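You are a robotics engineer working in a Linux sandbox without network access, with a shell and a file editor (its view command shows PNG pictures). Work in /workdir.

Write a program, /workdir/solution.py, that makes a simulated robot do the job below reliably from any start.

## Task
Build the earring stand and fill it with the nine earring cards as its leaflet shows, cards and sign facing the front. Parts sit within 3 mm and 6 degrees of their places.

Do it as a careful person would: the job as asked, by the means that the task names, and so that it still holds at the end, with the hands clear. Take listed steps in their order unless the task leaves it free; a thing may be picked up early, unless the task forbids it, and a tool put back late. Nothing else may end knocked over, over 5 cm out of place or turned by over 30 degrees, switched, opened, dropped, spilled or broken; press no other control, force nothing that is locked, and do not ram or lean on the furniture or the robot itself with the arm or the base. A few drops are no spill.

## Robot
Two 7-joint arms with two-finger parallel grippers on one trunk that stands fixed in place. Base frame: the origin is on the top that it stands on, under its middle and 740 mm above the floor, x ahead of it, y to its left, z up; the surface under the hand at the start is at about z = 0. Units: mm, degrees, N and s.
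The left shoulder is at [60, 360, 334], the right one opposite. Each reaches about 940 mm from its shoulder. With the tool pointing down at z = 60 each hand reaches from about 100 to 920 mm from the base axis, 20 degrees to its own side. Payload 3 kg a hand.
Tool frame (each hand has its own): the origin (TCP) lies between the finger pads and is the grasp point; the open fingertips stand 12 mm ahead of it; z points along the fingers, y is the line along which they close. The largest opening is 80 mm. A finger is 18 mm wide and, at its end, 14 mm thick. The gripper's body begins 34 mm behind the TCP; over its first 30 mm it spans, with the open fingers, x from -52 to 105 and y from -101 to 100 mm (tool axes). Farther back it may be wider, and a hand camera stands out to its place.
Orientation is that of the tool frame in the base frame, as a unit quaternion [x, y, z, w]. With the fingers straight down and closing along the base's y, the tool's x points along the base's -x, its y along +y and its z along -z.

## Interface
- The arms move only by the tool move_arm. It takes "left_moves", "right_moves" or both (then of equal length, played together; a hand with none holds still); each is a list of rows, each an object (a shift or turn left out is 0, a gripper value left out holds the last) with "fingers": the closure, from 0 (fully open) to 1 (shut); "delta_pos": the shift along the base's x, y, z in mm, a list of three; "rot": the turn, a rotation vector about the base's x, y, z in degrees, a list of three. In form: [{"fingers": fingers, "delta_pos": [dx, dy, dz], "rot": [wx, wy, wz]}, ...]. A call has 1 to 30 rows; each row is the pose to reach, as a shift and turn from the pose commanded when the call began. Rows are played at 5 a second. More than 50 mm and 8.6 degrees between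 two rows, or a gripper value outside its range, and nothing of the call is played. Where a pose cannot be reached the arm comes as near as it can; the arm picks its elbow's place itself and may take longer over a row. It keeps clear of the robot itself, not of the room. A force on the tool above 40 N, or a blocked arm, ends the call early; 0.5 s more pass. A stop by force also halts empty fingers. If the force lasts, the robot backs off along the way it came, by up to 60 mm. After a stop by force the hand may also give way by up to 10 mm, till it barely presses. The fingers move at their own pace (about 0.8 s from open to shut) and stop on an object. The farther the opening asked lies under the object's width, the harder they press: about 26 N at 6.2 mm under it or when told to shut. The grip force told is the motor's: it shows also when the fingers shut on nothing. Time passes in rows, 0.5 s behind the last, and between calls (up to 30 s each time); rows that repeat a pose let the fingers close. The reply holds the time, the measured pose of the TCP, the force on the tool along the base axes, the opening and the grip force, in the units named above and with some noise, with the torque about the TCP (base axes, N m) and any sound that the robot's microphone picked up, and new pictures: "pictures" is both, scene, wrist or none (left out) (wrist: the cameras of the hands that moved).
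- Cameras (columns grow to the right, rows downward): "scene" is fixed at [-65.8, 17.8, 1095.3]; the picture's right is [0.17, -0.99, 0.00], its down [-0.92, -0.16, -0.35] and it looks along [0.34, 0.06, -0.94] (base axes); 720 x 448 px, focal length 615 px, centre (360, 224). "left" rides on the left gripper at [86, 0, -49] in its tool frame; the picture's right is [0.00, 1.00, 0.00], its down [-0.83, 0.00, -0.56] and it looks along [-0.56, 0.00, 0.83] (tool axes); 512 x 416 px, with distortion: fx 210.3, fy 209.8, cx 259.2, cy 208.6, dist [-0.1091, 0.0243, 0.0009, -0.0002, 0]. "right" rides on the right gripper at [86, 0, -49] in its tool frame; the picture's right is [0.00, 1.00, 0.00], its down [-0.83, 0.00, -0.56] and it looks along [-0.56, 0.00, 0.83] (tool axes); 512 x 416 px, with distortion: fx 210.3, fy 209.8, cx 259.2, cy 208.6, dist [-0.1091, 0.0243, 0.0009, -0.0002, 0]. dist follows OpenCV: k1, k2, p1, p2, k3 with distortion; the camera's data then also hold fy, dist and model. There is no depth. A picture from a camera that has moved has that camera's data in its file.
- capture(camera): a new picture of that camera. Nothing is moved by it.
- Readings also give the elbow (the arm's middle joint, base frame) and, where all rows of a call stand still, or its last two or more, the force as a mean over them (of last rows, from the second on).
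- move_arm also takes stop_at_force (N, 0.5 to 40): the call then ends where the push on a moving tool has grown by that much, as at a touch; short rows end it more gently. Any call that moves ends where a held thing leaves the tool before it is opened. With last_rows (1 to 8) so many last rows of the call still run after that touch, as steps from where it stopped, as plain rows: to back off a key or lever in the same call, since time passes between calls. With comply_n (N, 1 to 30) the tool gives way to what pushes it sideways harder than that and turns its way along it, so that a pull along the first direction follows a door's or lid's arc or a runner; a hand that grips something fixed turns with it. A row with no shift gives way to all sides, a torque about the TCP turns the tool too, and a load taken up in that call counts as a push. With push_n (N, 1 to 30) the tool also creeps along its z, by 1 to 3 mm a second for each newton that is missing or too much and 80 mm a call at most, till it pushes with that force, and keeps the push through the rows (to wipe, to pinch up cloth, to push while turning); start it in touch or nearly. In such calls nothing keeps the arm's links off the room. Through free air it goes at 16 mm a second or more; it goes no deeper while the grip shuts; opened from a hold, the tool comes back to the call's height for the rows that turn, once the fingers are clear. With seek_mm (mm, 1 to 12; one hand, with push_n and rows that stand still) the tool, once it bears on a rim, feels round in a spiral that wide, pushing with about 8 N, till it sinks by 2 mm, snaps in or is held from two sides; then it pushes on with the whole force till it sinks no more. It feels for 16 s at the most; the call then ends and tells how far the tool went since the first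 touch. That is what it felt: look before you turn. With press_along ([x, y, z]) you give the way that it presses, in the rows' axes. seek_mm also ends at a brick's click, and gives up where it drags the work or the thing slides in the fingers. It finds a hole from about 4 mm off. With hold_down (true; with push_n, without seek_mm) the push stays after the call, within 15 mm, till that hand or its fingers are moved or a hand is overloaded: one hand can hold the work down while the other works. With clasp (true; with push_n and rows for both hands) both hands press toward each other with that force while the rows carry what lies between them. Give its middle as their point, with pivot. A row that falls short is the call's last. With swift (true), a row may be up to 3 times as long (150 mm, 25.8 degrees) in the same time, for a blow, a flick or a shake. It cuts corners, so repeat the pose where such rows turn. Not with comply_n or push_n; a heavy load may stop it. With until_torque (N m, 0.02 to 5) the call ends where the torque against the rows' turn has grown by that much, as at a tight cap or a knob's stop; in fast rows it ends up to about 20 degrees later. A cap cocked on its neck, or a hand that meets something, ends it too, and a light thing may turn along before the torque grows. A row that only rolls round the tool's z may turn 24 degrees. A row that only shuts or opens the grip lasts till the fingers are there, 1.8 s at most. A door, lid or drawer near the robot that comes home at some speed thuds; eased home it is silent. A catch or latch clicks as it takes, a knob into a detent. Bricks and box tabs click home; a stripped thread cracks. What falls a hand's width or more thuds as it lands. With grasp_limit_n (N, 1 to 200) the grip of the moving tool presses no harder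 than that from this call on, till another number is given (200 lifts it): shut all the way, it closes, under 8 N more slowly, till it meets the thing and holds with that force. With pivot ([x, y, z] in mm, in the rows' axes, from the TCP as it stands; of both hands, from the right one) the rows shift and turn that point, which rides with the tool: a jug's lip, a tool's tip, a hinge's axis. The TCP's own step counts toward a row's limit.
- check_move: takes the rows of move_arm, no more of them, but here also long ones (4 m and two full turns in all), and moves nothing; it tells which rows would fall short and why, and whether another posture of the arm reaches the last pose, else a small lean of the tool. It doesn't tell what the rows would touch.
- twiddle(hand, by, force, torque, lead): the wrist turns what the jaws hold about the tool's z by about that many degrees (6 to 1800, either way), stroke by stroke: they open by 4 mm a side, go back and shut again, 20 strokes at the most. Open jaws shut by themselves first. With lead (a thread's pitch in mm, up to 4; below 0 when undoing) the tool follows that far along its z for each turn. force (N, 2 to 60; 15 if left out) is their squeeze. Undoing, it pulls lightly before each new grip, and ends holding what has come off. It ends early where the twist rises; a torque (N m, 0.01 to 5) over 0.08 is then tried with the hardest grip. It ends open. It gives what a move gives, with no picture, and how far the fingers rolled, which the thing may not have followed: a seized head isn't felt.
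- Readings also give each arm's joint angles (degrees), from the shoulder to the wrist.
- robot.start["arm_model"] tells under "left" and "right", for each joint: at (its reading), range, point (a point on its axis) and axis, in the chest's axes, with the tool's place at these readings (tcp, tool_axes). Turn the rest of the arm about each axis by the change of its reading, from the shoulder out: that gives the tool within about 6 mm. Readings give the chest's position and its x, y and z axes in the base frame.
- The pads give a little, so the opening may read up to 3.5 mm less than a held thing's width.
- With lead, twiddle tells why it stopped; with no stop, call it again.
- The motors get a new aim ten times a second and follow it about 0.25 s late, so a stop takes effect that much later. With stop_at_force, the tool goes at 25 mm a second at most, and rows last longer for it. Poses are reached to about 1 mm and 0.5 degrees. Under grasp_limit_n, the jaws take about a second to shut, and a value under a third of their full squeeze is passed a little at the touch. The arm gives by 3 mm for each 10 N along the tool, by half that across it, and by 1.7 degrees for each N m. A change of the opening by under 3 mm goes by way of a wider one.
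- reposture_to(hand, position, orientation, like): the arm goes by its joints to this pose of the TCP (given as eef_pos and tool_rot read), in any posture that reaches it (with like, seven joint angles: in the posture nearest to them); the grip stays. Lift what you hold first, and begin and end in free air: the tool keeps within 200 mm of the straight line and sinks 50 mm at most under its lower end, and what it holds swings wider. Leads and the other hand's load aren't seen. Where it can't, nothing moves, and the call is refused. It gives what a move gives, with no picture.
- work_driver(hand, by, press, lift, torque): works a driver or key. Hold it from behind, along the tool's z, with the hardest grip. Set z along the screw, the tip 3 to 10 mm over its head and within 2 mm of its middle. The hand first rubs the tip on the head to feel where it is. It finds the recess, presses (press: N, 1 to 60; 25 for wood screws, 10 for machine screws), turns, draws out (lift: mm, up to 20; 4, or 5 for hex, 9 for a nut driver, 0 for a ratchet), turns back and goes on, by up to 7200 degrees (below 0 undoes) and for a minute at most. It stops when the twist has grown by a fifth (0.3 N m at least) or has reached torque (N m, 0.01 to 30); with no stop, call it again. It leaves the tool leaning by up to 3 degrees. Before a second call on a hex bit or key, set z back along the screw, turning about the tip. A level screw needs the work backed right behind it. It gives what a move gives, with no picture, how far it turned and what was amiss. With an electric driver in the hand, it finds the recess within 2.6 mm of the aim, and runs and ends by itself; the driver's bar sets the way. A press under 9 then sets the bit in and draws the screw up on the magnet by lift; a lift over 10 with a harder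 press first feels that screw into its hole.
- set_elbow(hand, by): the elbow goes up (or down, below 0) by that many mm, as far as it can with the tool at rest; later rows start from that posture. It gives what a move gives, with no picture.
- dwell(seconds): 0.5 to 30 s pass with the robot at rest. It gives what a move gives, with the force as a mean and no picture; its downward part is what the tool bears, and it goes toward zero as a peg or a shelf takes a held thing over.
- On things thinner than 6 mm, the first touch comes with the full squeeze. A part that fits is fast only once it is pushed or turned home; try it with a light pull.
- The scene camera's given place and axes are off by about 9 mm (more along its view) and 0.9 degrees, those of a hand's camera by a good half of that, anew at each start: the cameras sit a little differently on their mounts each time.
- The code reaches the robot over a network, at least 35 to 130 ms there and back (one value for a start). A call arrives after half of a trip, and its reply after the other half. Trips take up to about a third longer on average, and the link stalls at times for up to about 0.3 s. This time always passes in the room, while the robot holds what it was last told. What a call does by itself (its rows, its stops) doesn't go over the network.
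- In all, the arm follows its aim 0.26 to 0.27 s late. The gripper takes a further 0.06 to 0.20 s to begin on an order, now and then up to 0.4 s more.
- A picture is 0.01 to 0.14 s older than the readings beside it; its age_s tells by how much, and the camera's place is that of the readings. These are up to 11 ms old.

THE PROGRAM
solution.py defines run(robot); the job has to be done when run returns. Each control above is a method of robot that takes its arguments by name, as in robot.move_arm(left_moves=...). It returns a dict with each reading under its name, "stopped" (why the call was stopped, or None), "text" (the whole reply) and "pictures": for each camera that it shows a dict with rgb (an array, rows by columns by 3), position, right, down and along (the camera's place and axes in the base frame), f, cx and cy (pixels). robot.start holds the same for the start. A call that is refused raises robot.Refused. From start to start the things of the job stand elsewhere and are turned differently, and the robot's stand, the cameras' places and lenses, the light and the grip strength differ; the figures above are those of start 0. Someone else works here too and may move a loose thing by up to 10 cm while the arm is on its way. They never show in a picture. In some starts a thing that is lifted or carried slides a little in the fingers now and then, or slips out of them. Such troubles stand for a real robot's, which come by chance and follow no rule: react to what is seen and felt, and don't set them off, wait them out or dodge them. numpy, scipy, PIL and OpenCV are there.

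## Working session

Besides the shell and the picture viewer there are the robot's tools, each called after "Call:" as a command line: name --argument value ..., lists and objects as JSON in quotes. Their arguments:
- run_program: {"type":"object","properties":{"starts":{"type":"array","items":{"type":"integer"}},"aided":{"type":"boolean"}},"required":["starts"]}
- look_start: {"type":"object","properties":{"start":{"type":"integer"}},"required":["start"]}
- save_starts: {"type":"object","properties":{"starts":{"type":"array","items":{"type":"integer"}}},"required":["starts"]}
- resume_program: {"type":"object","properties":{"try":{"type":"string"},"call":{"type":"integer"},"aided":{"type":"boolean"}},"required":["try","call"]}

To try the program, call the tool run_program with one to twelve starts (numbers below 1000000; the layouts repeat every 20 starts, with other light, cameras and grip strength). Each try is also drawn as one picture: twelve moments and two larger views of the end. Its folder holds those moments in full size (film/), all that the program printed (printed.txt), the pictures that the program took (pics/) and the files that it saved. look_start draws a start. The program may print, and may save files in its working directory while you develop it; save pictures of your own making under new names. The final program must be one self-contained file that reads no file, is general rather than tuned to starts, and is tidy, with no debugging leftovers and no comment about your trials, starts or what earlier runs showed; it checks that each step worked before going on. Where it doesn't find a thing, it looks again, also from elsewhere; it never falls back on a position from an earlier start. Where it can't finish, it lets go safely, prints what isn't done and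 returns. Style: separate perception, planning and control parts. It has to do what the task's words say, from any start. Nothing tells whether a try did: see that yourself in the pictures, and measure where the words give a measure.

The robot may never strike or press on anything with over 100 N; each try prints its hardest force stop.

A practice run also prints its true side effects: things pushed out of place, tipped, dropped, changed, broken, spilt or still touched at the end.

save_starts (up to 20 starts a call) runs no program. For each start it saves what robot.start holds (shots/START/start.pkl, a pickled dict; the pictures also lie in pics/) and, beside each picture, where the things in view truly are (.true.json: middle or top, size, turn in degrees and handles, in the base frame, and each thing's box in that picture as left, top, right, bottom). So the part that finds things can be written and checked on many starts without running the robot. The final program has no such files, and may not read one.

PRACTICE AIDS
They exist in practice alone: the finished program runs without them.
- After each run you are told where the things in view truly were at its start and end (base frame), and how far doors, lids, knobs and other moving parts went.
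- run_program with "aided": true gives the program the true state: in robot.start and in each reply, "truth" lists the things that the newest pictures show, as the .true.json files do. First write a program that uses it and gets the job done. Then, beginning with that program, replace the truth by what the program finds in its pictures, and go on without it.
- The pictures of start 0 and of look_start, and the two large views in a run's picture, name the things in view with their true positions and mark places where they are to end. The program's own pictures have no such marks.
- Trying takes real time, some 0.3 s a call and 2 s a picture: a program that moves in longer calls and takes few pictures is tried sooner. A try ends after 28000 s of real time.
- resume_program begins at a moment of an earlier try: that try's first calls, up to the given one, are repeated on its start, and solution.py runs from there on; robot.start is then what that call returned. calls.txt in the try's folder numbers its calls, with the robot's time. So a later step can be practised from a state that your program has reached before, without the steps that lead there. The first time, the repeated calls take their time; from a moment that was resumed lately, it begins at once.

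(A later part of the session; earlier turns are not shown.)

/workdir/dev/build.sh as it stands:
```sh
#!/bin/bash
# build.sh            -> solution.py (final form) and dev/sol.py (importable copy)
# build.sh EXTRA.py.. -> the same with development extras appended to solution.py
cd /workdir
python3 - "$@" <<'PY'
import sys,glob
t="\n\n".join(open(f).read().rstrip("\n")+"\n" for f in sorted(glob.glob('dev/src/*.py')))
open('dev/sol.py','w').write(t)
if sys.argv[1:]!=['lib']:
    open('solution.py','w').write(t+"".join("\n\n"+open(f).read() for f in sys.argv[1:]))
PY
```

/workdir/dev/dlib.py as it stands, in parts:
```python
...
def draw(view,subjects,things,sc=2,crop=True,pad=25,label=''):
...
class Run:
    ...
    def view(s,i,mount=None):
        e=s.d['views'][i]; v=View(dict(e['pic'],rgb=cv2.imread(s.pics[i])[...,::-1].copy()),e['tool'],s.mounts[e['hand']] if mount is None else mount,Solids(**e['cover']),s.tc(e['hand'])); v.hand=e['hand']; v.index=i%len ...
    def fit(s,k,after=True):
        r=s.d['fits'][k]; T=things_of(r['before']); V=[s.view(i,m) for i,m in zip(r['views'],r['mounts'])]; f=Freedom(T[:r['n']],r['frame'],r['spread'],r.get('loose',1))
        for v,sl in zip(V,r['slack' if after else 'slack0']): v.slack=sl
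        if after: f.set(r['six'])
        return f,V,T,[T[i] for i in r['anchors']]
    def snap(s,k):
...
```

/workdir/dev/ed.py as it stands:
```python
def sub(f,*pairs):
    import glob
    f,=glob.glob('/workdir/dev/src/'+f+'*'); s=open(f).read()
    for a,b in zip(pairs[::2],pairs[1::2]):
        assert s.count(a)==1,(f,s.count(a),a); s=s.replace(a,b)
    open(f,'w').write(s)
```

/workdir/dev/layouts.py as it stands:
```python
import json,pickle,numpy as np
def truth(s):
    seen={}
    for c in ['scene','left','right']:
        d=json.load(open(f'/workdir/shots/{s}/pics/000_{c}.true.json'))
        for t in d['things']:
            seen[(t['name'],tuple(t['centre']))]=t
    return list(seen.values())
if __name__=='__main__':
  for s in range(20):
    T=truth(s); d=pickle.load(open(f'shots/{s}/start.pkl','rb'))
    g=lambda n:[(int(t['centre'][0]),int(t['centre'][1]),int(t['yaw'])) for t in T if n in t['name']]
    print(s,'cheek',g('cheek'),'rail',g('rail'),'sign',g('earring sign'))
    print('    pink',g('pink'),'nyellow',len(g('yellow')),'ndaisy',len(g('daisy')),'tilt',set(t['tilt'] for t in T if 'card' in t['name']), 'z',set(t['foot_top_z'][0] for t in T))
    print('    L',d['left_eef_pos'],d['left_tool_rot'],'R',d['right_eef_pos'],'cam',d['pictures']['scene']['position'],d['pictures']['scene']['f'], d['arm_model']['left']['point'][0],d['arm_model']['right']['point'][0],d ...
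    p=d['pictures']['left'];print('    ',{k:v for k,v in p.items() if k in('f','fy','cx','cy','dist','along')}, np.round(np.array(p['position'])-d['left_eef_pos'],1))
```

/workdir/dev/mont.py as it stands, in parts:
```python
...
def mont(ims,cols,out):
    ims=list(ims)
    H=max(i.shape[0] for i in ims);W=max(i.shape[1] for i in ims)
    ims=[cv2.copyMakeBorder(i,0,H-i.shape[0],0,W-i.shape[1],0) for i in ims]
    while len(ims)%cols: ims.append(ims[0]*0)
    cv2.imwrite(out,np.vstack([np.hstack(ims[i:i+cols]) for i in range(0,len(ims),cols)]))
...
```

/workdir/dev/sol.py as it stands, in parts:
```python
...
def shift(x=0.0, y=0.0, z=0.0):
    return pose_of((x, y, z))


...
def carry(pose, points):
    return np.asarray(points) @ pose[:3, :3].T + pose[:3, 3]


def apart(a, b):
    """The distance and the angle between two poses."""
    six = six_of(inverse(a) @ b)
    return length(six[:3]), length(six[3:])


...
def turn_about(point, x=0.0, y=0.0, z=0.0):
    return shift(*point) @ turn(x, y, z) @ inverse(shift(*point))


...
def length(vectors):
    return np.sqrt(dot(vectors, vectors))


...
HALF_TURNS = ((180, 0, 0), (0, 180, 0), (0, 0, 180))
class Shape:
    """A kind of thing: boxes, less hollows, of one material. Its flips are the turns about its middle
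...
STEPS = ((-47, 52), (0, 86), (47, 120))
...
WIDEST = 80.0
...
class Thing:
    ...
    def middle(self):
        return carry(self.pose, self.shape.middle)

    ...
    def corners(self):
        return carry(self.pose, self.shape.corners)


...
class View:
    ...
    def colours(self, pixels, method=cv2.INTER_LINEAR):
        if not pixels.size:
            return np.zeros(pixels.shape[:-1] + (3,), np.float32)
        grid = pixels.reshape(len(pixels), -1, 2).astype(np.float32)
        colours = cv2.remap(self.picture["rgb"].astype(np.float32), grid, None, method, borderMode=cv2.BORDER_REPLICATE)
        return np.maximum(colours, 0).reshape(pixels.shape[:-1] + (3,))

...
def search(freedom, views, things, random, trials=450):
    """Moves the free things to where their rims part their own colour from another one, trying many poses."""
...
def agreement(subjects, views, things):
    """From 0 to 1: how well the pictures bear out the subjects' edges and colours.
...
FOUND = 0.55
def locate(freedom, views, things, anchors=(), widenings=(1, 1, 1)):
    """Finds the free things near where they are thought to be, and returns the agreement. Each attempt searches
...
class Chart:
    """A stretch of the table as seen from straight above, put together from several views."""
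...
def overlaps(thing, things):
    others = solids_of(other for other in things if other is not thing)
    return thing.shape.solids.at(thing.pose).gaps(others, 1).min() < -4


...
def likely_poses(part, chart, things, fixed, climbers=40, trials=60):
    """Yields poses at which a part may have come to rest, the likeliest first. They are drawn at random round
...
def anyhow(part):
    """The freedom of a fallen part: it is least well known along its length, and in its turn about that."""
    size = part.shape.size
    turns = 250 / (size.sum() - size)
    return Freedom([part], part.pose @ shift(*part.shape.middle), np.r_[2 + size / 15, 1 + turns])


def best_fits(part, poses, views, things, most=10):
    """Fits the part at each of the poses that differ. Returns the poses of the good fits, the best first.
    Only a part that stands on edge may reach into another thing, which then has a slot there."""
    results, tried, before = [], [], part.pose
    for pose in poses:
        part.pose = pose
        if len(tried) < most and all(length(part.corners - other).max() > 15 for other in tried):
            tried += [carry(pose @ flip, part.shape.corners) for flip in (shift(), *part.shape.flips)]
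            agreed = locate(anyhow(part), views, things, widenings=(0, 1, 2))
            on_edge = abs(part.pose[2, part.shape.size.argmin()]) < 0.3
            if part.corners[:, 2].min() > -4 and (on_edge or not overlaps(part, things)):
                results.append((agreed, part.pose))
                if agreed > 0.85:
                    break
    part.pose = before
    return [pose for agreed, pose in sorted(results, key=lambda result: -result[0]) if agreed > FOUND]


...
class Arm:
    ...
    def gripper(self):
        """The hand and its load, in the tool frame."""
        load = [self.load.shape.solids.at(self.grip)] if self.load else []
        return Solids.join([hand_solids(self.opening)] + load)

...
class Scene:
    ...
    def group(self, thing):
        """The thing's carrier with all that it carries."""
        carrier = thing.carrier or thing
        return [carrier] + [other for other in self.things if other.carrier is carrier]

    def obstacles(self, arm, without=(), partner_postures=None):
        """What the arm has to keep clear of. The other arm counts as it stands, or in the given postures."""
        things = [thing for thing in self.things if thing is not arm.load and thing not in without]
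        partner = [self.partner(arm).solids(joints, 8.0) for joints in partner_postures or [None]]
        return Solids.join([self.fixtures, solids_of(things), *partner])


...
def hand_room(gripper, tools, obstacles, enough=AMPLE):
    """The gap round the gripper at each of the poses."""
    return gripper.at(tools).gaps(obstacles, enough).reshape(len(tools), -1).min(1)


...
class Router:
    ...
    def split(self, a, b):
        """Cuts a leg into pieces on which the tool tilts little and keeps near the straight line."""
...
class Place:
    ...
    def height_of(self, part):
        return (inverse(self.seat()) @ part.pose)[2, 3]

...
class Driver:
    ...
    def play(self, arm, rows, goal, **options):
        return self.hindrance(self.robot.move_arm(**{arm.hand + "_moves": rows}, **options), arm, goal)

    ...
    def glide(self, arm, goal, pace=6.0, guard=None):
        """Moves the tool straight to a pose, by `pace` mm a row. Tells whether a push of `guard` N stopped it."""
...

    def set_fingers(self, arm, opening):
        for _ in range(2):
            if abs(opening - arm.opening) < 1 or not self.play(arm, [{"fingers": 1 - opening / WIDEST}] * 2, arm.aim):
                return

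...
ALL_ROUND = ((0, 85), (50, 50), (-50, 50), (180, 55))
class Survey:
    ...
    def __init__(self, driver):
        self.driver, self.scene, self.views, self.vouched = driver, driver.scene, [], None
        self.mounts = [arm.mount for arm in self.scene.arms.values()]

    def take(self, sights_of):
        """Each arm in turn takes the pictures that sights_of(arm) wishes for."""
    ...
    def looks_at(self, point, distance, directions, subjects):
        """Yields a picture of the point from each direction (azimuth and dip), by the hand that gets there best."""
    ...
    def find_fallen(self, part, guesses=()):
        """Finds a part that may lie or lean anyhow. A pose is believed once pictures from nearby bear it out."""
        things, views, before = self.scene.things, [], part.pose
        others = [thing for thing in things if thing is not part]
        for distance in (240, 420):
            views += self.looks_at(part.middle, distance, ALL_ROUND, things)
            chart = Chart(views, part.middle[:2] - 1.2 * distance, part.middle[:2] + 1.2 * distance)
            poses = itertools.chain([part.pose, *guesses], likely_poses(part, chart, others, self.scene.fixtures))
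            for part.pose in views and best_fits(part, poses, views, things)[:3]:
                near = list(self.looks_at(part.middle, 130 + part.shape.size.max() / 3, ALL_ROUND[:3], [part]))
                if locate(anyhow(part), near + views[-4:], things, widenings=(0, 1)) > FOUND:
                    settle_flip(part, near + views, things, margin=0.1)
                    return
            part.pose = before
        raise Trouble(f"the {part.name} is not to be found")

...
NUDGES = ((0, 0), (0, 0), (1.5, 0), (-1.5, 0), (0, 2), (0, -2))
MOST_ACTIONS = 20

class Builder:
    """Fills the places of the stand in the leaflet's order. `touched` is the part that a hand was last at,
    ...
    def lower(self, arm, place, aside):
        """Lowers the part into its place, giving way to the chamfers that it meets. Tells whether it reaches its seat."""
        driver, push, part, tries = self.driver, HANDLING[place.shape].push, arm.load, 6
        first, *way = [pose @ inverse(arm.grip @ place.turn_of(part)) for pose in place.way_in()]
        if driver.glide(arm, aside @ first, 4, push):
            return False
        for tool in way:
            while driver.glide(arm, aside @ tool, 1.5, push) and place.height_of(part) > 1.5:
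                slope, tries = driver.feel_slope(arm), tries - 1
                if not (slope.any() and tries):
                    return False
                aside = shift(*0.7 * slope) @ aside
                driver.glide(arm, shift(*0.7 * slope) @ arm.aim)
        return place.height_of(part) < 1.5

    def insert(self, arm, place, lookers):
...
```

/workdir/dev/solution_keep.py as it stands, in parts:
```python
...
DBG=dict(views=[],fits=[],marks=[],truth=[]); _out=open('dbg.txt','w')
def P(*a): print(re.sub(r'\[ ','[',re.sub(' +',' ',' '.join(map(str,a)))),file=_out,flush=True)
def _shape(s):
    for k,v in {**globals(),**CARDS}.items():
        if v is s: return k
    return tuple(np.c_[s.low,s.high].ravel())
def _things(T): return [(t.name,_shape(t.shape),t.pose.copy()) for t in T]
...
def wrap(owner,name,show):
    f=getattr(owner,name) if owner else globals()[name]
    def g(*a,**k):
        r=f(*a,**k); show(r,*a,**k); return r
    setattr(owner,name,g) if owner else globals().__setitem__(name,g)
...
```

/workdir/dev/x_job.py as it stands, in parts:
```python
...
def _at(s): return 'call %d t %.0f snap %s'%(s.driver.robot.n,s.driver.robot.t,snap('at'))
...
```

View /workdir/view/a.png

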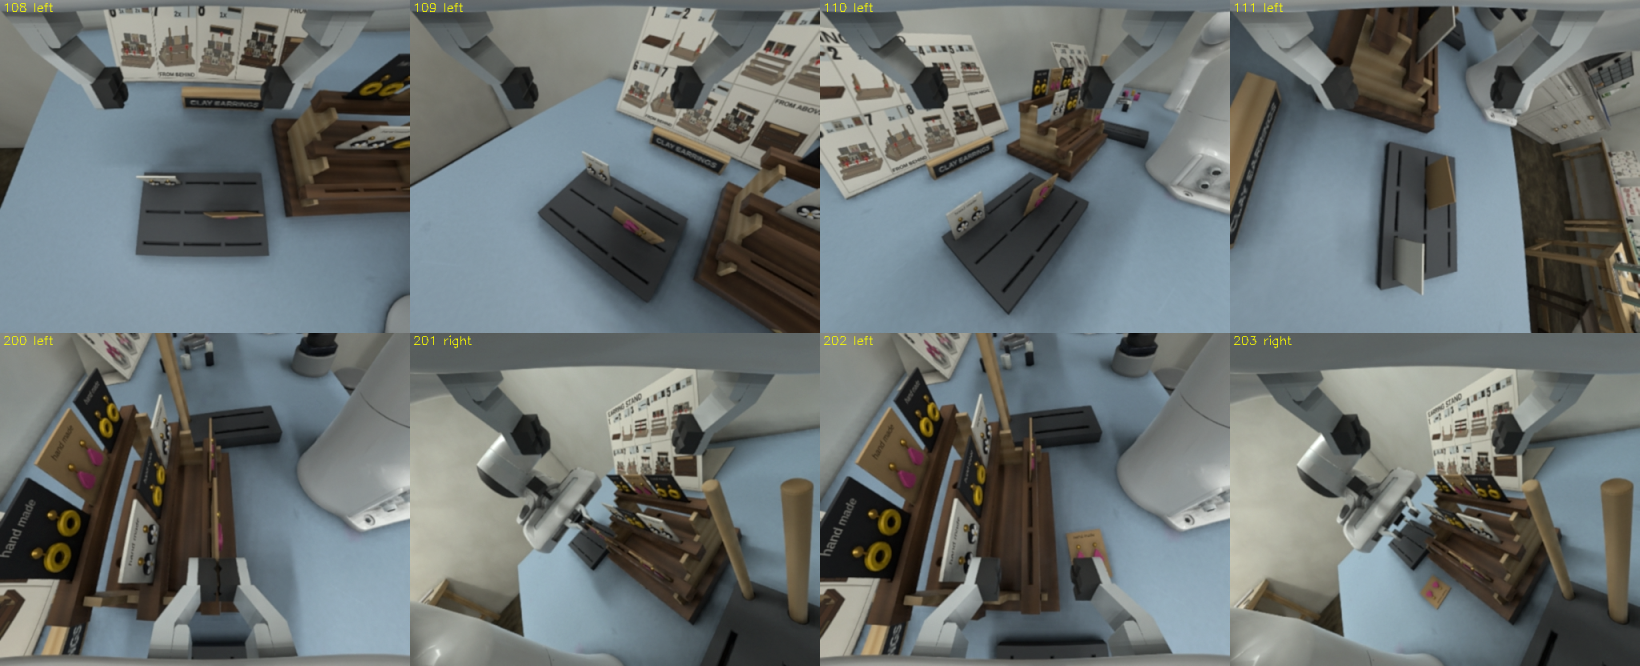

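```bash
cd /workdir && cat dev/src/10_shapes.py; grep -h -B1 "LOWER True" runs/027_*/dbg.txt runs/029_*/dbg.txt | grep -v "^--" | paste - - | awk '{t=($4=="TOUCH"); print t, $NF}' | sort | uniq -c | awk '{printf "%s:%s x%s  ", $2,$3,$1}'
```

```text
# ======================================================================================================
# Shapes. A part's origin is the middle of its foot; on the finished stand its x points to the back.
# ======================================================================================================

@dataclass
class Edges:
    """Points on convex edges, each with the edge's direction and the normals and widths of its two faces."""
    point: np.ndarray
    along: np.ndarray
    normals: np.ndarray
    widths: np.ndarray


def box_edges(span, sign):
    """The edges of a box (sign 1), or of a hollow (sign -1) that opens in any of its faces."""
    span, axes = np.reshape(span, (3, 2)).astype(float), np.eye(3)
    size = span[:, 1] - span[:, 0]
    for k, end_i, end_j in itertools.product(range(3), (0, 1), (0, 1)):
        i, j = (k + 1) % 3, (k + 2) % 3
        first, second = axes[i] * (2 * end_i - 1), axes[j] * (2 * end_j - 1)
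        faces = ([((first, second), (size[j], size[i]))] if sign > 0 else
                 [((first, -second), (6.0, size[i])), ((-first, second), (size[j], 6.0))])
        count = int(2.2 * np.sqrt(max(size[k] - 4, 0)))
        for place in span[k, 0] + 1.5 + (size[k] - 3) * (np.arange(count) + 0.5) / max(count, 1):
            point = axes[k] * place + axes[i] * span[i, end_i] + axes[j] * span[j, end_j]
            yield from ((point, axes[k], normals, widths) for normals, widths in faces)


def radial(degrees):
    return turn(z=degrees)[:3, 0]


def hole_edges(middle, radius):
    for angle in range(0, 360, 24):
        yield middle + radius * radial(angle), radial(angle + 90), (Z, -radial(angle)), (6.0, 12.0)


def rod_edges(radius, height):
    for angle in range(0, 360, 15):
        out = radial(angle)
        for z in np.linspace(3, height - 3, 30):
            yield radius * out + z * Z, Z, (radial(angle - 7.5), radial(angle + 7.5)), (45.0, 45.0)
        for z, normal in ((0.0, -Z), (height, Z)):
            yield (radius - 0.7) * out + z * Z, radial(angle + 90), (normal, out), (2 * radius, height)


@dataclass
class Marking:
    """Points on one face (holes, earrings, lettering) that differ in colour from the plain points near them."""
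    normal: np.ndarray
    points: np.ndarray
    plain: np.ndarray


HALF_TURNS = ((180, 0, 0), (0, 180, 0), (0, 0, 180))


class Shape:
    """A kind of thing: boxes, less hollows, of one material. Its flips are the turns about its middle
    that leave its outline as it is, so that only its markings tell them apart. Its trim has other colours."""

    def __init__(self, material, boxes, hollows=(), edges=(), markings=(), flips=(), trim=()):
        self.material, self.markings = material, markings
        self.core, self.hollows, self.trim = map(Solids.boxes, (boxes, hollows, trim))
        self.solids = Solids.join([self.core, self.trim])
        spans = np.reshape(boxes, (-1, 3, 2))
        self.low, self.high = spans[..., 0].min(0), spans[..., 1].max(0)
        self.middle, self.size = (self.low + self.high) / 2, self.high - self.low
        self.corners = lattice(*zip(self.low, self.high))
        self.flips = [turn_about(self.middle, *flip) for flip in flips]
        rows = [row for span in boxes for row in box_edges(span, 1)]
        rows += [row for span in hollows for row in box_edges(span, -1)]
        self.edges = Edges(*map(np.array, zip(*self.convex(rows), *edges)))
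        inner = np.random.default_rng(0).uniform(0.1, 0.9, (200, 3)) * (self.high - self.low) + self.low
        self.inner = inner[self.holds(inner) & (self.trim.distances(inner) > 2).all(1)][:100]

    def holds(self, points):
        return ((self.core.distances(points) <= 0).any(1)) & ~(self.hollows.distances(points) <= 0).any(1)

    def convex(self, rows):
        point, _, normals, _ = map(np.array, zip(*rows))
        full = [self.holds(point + 0.1 * (a * normals[:, 0] + b * normals[:, 1])) for a in (-1, 1) for b in (-1, 1)]
        return itertools.compress(rows, full[0] & ~np.any(full[1:], axis=0))


def rod_shape(material, radius, height):
    shape = Shape(material, [(-radius, radius, -radius, radius, 0, height)])
    shape.edges = Edges(*map(np.array, zip(*rod_edges(radius, height))))
    shape.core = Solids.boxes([])
    return shape


def card_shape(material):
    front = Marking(-X, lattice([-2], both_ways(7, 9.5, 13.5, 16), (22, 24, 26)), lattice([-1], both_ways(6, 20), (13, 53)))
    return Shape(material, [(-0.75, 0.75, -25, 25, 0, 66)], markings=[front], flips=HALF_TURNS, trim=[(-4.5, 0, -20, 20, 19, 49)])


STEPS = ((-47, 52), (0, 86), (47, 120))
CARD_PITCH = 59
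CARD_AT_REST = shift(0.4) @ turn(y=-4.5)

BASE = Shape("walnut", [(-85, 85, -115, 115, 0, 26)],
             [(-59.2, 42.2, 97 * side - 3.45, 97 * side + 3.45, 6, 26) for side in SIDES],
             [row for side in SIDES for row in hole_edges((70, 60 * side, 26), 6.3)],
             [Marking(Z, lattice((68, 72), both_ways(60), [26]), lattice([70], both_ways(45, 75), [26])),
              Marking(Z, lattice((-54, -48), both_ways(97), [26]), lattice([-51], both_ways(87, 107), [26]))],
             flips=[(0, 0, 180)])
CHEEK = Shape("birch", [(-50, 50, -3, 3, 0, 20), (-63.5, -24.7, -3, 3, 20, 52), (-24.7, 22.3, -3, 3, 20, 86),
                        (22.3, 63.5, -3, 3, 20, 120)], [(x - 9.5, x + 9.5, -3, 3, z - 8, z) for x, z in STEPS])
RAIL = Shape("walnut", [(-9, 9, -112, 112, 0, 19)],
             [(-9, 9, 97 * side - 3.75, 97 * side + 3.75, 0, 5) for side in SIDES]
             + [(-2.7, 2.7, CARD_PITCH * k - 27, CARD_PITCH * k + 27, 9, 19) for k in (-1, 0, 1)],
             markings=[Marking(Z, lattice([0], both_ways(0, 15, 44, 59, 74), [18.5]),
                               lattice(both_ways(6), both_ways(0, 30, 59, 100), [19])),
                       Marking(-Z, lattice(both_ways(0, 4), both_ways(97), [1]), lattice([0], both_ways(87, 107), [0]))],
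             flips=[(0, roll, 0) for roll in (90, 180, 270)])
POST = rod_shape("birch", 6, 212)
SIGN = Shape("birch", [(-11, 11, -80, 80, 0, 36)],
             markings=[Marking(-X, lattice([-11], range(-66, 67, 12), (9, 27)), lattice([-11], both_ways(77), (2, 10, 18, 26, 34))),
                       Marking(-Z, lattice(both_ways(2), both_ways(58, 62), [0]), lattice([0], both_ways(20, 40), [0]))],
             flips=HALF_TURNS, trim=[(-11.1, -11, -74, 74, 3, 33)])
CARDS = {"hoop": card_shape("black"), "drop": card_shape("kraft"), "daisy": card_shape("white")}
HOLDER = Shape("grey", [(-95, 95, -40, 40, 0, 26)], trim=[(-75, 82, y - 4, y + 4, 25.9, 26) for y in both_ways(22)])
RACK = Shape("grey", [(-61.5, 61.5, -94.3, 94.3, 0, 17)], trim=[(x - 3, x + 3, -86, 86, 16.9, 17) for x in both_ways(0, 45)])
LEAFLET = Shape("white", [(-2, 150, -227, 227, 0, 315)])
LEAFLET_LEAN = 28

HAND = Solids.boxes([(-20, 20, -95, 95, -45, -35), (-24, 24, -102, 102, -82, -45), (-33, 33, -102, 102, -125, -82),
                     (-53, -20, -19, 19, -82, -45)])
CAMERA = Solids.boxes([(72, 111, -22, 22, -84, -46), (25, 80, -12, 12, -101, -68)])
FINGERTIP = 12.0
WIDEST = 80.0


def fixtures(wall):
    """The table, the camera's mast, the wall ahead, and the bounds that the arms keep to on the right and behind."""
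    return Solids.boxes([(-500, 1500, -2000, 2000, -100, 0), (-80, 55, -55, 55, 0, 1200), (wall, 1500, -2000, 2000, 0, 2000),
                         (-500, 1500, -1500, -835, 0, 2000), (-1500, -330, -2000, 2000, 0, 2000)])


def finger_solids(opening, tip=FINGERTIP):
    spans = ((0, 14, -7, tip), (6, 21, -15, -7), (12, 27, -36, -15))
    return Solids.boxes([(-10, 10, side * (opening / 2 + inner), side * (opening / 2 + outer), back, front)
                         for side in SIDES for inner, outer, back, front in spans])


def hand_solids(opening, tip=FINGERTIP):
    return Solids.join([HAND, CAMERA, finger_solids(opening, tip)])


@dataclass(eq=False)
class Thing:
    """Something in the room. `carrier` is the block or the base that it stands in, and moves with."""
    name: str
    shape: Shape
    pose: np.ndarray
    carrier: "Thing" = None

    @property
    def middle(self):
        return carry(self.pose, self.shape.middle)

    @property
    def corners(self):
        return carry(self.pose, self.shape.corners)


def solids_of(things):
    return Solids.join(thing.shape.solids.at(thing.pose) for thing in things)
0:-0.0 x4  0:-0.1 x6  0:-0.2 x2  0:-0.3 x1  0:-0.9 x1  0:0.0 x1  0:0.1 x8  0:0.2 x6  0:0.3 x16  0:0.4 x10  0:0.5 x10  0:0.6 x4  0:0.7 x1  0:1.4 x1  1:-0.0 x4  1:-0.1 x7  1:-0.2 x3  1:-0.3 x3  1:-0.4 x2  1:-0.5 x1  1:-0.6 x1  1:0.0 x2  1:0.1 x9  1:0.2 x19  1:0.3 x19  1:0.4 x19  1:0.5 x10  1:0.6 x10  1:0.7 x5  1:0.8 x4  1:1.1 x3  1:1.4 x1  1:1.5 x1  
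```

```bash
cd /workdir && sed -n 1,75p dev/src/00_geometry.py && cat dev/ed.py
```

```text
"""Builds the earring stand and fills it with its nine cards, as the leaflet shows.

The file has five parts: geometry, the shapes of the kit and of the robot, perception, planning and control.
The job at the end ties them together. Lengths are in mm, angles in degrees, poses are 4 x 4 matrices.
"""
import contextlib
import functools
import heapq
import itertools
from dataclasses import dataclass, field, replace

import cv2
import numpy as np
from scipy.spatial.transform import Rotation

HANDS = ("left", "right")
OTHER = {"left": "right", "right": "left"}
SIDES = (1, -1)
X, Y, Z = np.eye(3)


class Trouble(Exception):
    """A step did not work out."""


# ======================================================================================================
# Geometry
# ======================================================================================================

def pose_of(position, rotation=None):
    pose = np.eye(4)
    pose[:3, 3] = position
    if rotation is not None:
        pose[:3, :3] = rotation
    return pose


def shift(x=0.0, y=0.0, z=0.0):
    return pose_of((x, y, z))


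def turn(x=0.0, y=0.0, z=0.0):
    return pose_of((0, 0, 0), cv2.Rodrigues(np.radians([float(x), y, z]))[0])


def motion(six):
    """The pose for a shift and a rotation vector."""
    return shift(*six[:3]) @ turn(*six[3:])


def six_of(pose):
    return np.r_[pose[:3, 3], Rotation.from_matrix(pose[:3, :3]).as_rotvec(degrees=True)]


def inverse(pose):
    return np.linalg.inv(pose)


def carry(pose, points):
    return np.asarray(points) @ pose[:3, :3].T + pose[:3, 3]


def apart(a, b):
    """The distance and the angle between two poses."""
    six = six_of(inverse(a) @ b)
    return length(six[:3]), length(six[3:])


def between(a, b, share):
    """The pose at that share of the straight way from a to b."""
    return a @ motion(six_of(inverse(a) @ b) * share)


def spun(pose, degrees):
    """The pose turned about the upright through its origin."""
def sub(f,*pairs):
    import glob
    f,=glob.glob('/workdir/dev/src/'+f+'*'); s=open(f).read()
    for a,b in zip(pairs[::2],pairs[1::2]):
        assert s.count(a)==1,(f,s.count(a),a); s=s.replace(a,b)
    open(f,'w').write(s)
```

```bash
cd /workdir && dev/py - <<'E'
from ed import sub
sub('10','''    that leave its outline as it is, so that only its markings tell them apart. Its trim has other colours."""

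    def __init__(self, material, boxes, hollows=(), edges=(), markings=(), flips=(), trim=()):''','''    that leave its outline as it is, so that only its markings tell them apart; its near flips change the outline
    but little. Its trim has other colours."""

    def __init__(self, material, boxes, hollows=(), edges=(), markings=(), flips=(), near_flips=(), trim=()):''',
'''        self.flips = [turn_about(self.middle, *flip) for flip in flips]
''','''        self.flips, self.near_flips = ([turn_about(self.middle, *flip) for flip in kind] for kind in (flips, near_flips))
''',
'''    return Shape(material, [(-0.75, 0.75, -25, 25, 0, 66)], markings=[front], flips=HALF_TURNS, trim=[(-4.5, 0, -20, 20, 19, 49)])''',
'''    return Shape(material, [(-0.75, 0.75, -25, 25, 0, 66)], markings=[front], flips=HALF_TURNS, near_flips=[(90, 0, 0)],
                 trim=[(-4.5, 0, -20, 20, 19, 49)])''',
'''[(x - 9.5, x + 9.5, -3, 3, z - 8, z) for x, z in STEPS])''','''[(x - 9.5, x + 9.5, -3, 3, z - 8, z) for x, z in STEPS],
              near_flips=[(-127.3, 0, 127.3)])''')
sub('22','''def best_fits(part, poses, views, things, most=10):
    """Fits the part at each of the poses that differ. Returns the poses of the good fits, the best first.
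    Only a part that stands on edge may reach into another thing, which then has a slot there."""
    results, tried, before = [], [], part.pose
    for pose in poses:
        part.pose = pose
        if len(tried) < most and all(length(part.corners - other).max() > 15 for other in tried):
            tried += [carry(pose @ flip, part.shape.corners) for flip in (shift(), *part.shape.flips)]
            agreed = locate(anyhow(part), views, things, widenings=(0, 1, 2))
            on_edge = abs(part.pose[2, part.shape.size.argmin()]) < 0.3
            if part.corners[:, 2].min() > -4 and (on_edge or not overlaps(part, things)):
                results.append((agreed, part.pose))
                if agreed > 0.85:
                    break
    part.pose = before
    return [pose for agreed, pose in sorted(results, key=lambda result: -result[0]) if agreed > FOUND]''',
'''def fits_near(part, pose, views, things):
    """Yields (agreement, pose) for the good fits of the part near that pose and near its look-alikes.
    Only a part that stands on edge may reach into another thing, which then has a slot there."""
    part.pose = pose
    for flip in (shift(), *part.shape.near_flips):
        part.pose = part.pose @ flip
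        agreed = locate(anyhow(part), views, things, widenings=(0, 1, 2))
        if agreed < FOUND:
            return
        on_edge = abs(part.pose[2, part.shape.size.argmin()]) < 0.3
        if part.corners[:, 2].min() > -4 and (on_edge or not overlaps(part, things)):
            yield agreed, part.pose


def best_fits(part, poses, views, things, most=5):
    """Fits the part at each of the poses that differ. Returns the poses of the good fits, the best first."""
    fits, tried, before, shape = [], [], part.pose, part.shape
    for pose in poses:
        twins = (other @ flip for other in tried for flip in (shift(), *shape.flips))
        if all(length(carry(pose - twin, shape.corners)).max() > 15 for twin in twins):
            tried.append(pose)
            fits = sorted([*fits, *fits_near(part, pose, views, things)], key=lambda fit: -fit[0])
            if len(tried) == most or fits and fits[0][0] > 0.85:
                break
    part.pose = before
    return [pose for _, pose in fits]''')
sub('40','''    def set_fingers(self, arm, opening):''','''    def feel_seat(self, arm):
        """Tells whether the load stands on something, or does so a little lower down."""
        return arm.force[2] > 1.5 or self.glide(arm, shift(z=-2.5) @ arm.aim, 0.5, guard=2) or arm.force[2] > 1.5

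    def set_fingers(self, arm, opening):''')
sub('51','''        return place.height_of(part) < 1.5
''','''        return place.height_of(part) < 1.5 and driver.feel_seat(arm)
''','MOST_ACTIONS = 20','MOST_ACTIONS = 30')
sub('50','''        things, views, before = self.scene.things, [], part.pose
        others = [thing for thing in things if thing is not part]
        for distance in (240, 420):
            views += self.looks_at(part.middle, distance, ALL_ROUND, things)''','''        things, views, before = self.scene.things, [], part.pose
        others = [thing for thing in things if thing is not part]
        for distance in (240, 420):
            views += self.looks_at(part.middle, distance, np.add(ALL_ROUND, next(self.other_angles)), things)''',
'''        self.mounts = [arm.mount for arm in self.scene.arms.values()]
''','''        self.mounts = [arm.mount for arm in self.scene.arms.values()]
        self.other_angles = itertools.cycle(((0, 0), (40, -8), (-40, -15)))
''')
E
cat > dev/x_drop.py <<'E'
_fetch=Builder.fetch
def _dropping(s,part,arm,grasp,reach):
    _fetch(s,part,arm,grasp,reach); d=s.driver
    if 'rng' not in DBG: DBG['rng']=np.random.default_rng(int(d.robot.start['pictures']['left']['rgb'].sum())); DBG['drops']=[]
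    rng=DBG['rng']; kind=part.name.split()[-1]
    if arm.load and id(part) not in DBG['drops'] and rng.random()<DROP.get(kind,0):
        DBG['drops'].append(id(part)); far=rng.random()<.5
        goal=shift(*(rng.uniform((-30,-30,10),(30,30,50)) if far else (0,0,0)))@arm.aim
        if hand_room(arm.gripper(),[goal],s.scene.obstacles(arm))[0]>10: d.glide(arm,goal,10)
        P('NOTE injected drop',part.name,part.middle.round(),_at(s))
        d.robot.move_arm(**{arm.hand+'_moves':[{'fingers':max(1-(grasp.width+8)/WIDEST,0)}]*2})
        d.play(arm,[{'fingers':1}]*2,arm.aim)
Builder.fetch=_dropping
DROP=dict(cheek=.2,rail=.07,card=.13,post=.3,sign=.5)
E
cat >> dev/x_job.py <<'E'
def _true(r,s,t,*a):
    T=[x for x in (DBG['truth'][-1][1] if DBG['truth'] else []) if all(w in x['name'] for w in t.name.split())]
    if T: x=min(T,key=lambda x:length(t.middle-x['centre'])); P('NOTE truly',x['centre'],x['yaw'],x['tilt'],'off %.0f'%length(t.middle-x['centre']))
wrap(Survey,'find_fallen',_true)
wrap(Driver,'feel_seat',lambda r,s,arm:r or P('NOTE no seat felt',arm.force))
E
dev/build.sh lib; cat > dev/t18.py <<'E'
# replay find_fallen: t18.py RUN snap v0 v1 ...
from dlib import *
r=Run(sys.argv[1]); snap=int(sys.argv[2]); vs=list(map(int,sys.argv[3:]))
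import re
l=next(l for l in open(r.dir+'/dbg.txt') if l.startswith('NOTE find_fallen') and l.strip().endswith('snap %d'%snap)); mid=np.array(re.search(r'\[(.*?)\]',l).group(1).split(),float)
sc,_,_=r.snap(snap); V=[r.view(i) for i in vs]
part=min(sc.things,key=lambda t:length(t.middle-mid))
others=[t for t in sc.things if t is not part]; t=time.time(); R=288 if len(vs)<5 else 504
chart=Chart(V,part.middle[:2]-R,part.middle[:2]+R)
F=best_fits(part,itertools.chain([part.pose],likely_poses(part,chart,others,sc.fixtures)),V,sc.things)
print(part.name,'t %.1f'%(time.time()-t))
for p in F[::-1]:
    part.pose=p; print(part.middle,p[:3,0],p[:3,2],'%.2f'%agreement([part],V,sc.things))
print([(t['centre'],t['yaw'],t['tilt']) for k,T in r.d['truth'] if k==vs[0] for t in T if all(w in t['name'] for w in part.name.split())])
mont([draw(v,[part]*bool(F),sc.things,sc=1,crop=False,label=str(v.index)) for v in V],4,'/workdir/view/a.png')
E
dev/py dev/t18.py 29_52 52 108 109 110 111;  dev/py dev/t18.py 29_52 54 116 117 118 119
```

```text
drop card t 0.4
[249.71 637.44  38.18] [ 0.99 -0.01  0.14] [ 0.01 -0.98 -0.19] 0.87
[([270.0, 371.0, 87.0], -90.0, 6), ([248.0, 638.0, 39.0], 52.0, 101), ([364.0, 430.0, 155.0], -90.0, 6)]
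drop card t 0.4
[249.22 637.21  39.86] [ 0.99 -0.01  0.15] [ 0.02 -0.98 -0.19] 0.89
[([270.0, 371.0, 87.0], -90.0, 6), ([248.0, 638.0, 39.0], 52.0, 101), ([364.0, 430.0, 155.0], -90.0, 6)]
```

```bash
cd /workdir && dev/build.sh dev/x_debug.py dev/x_job.py dev/x_drop.py && python3 -c "import solution"
```

```text
(no output)
```

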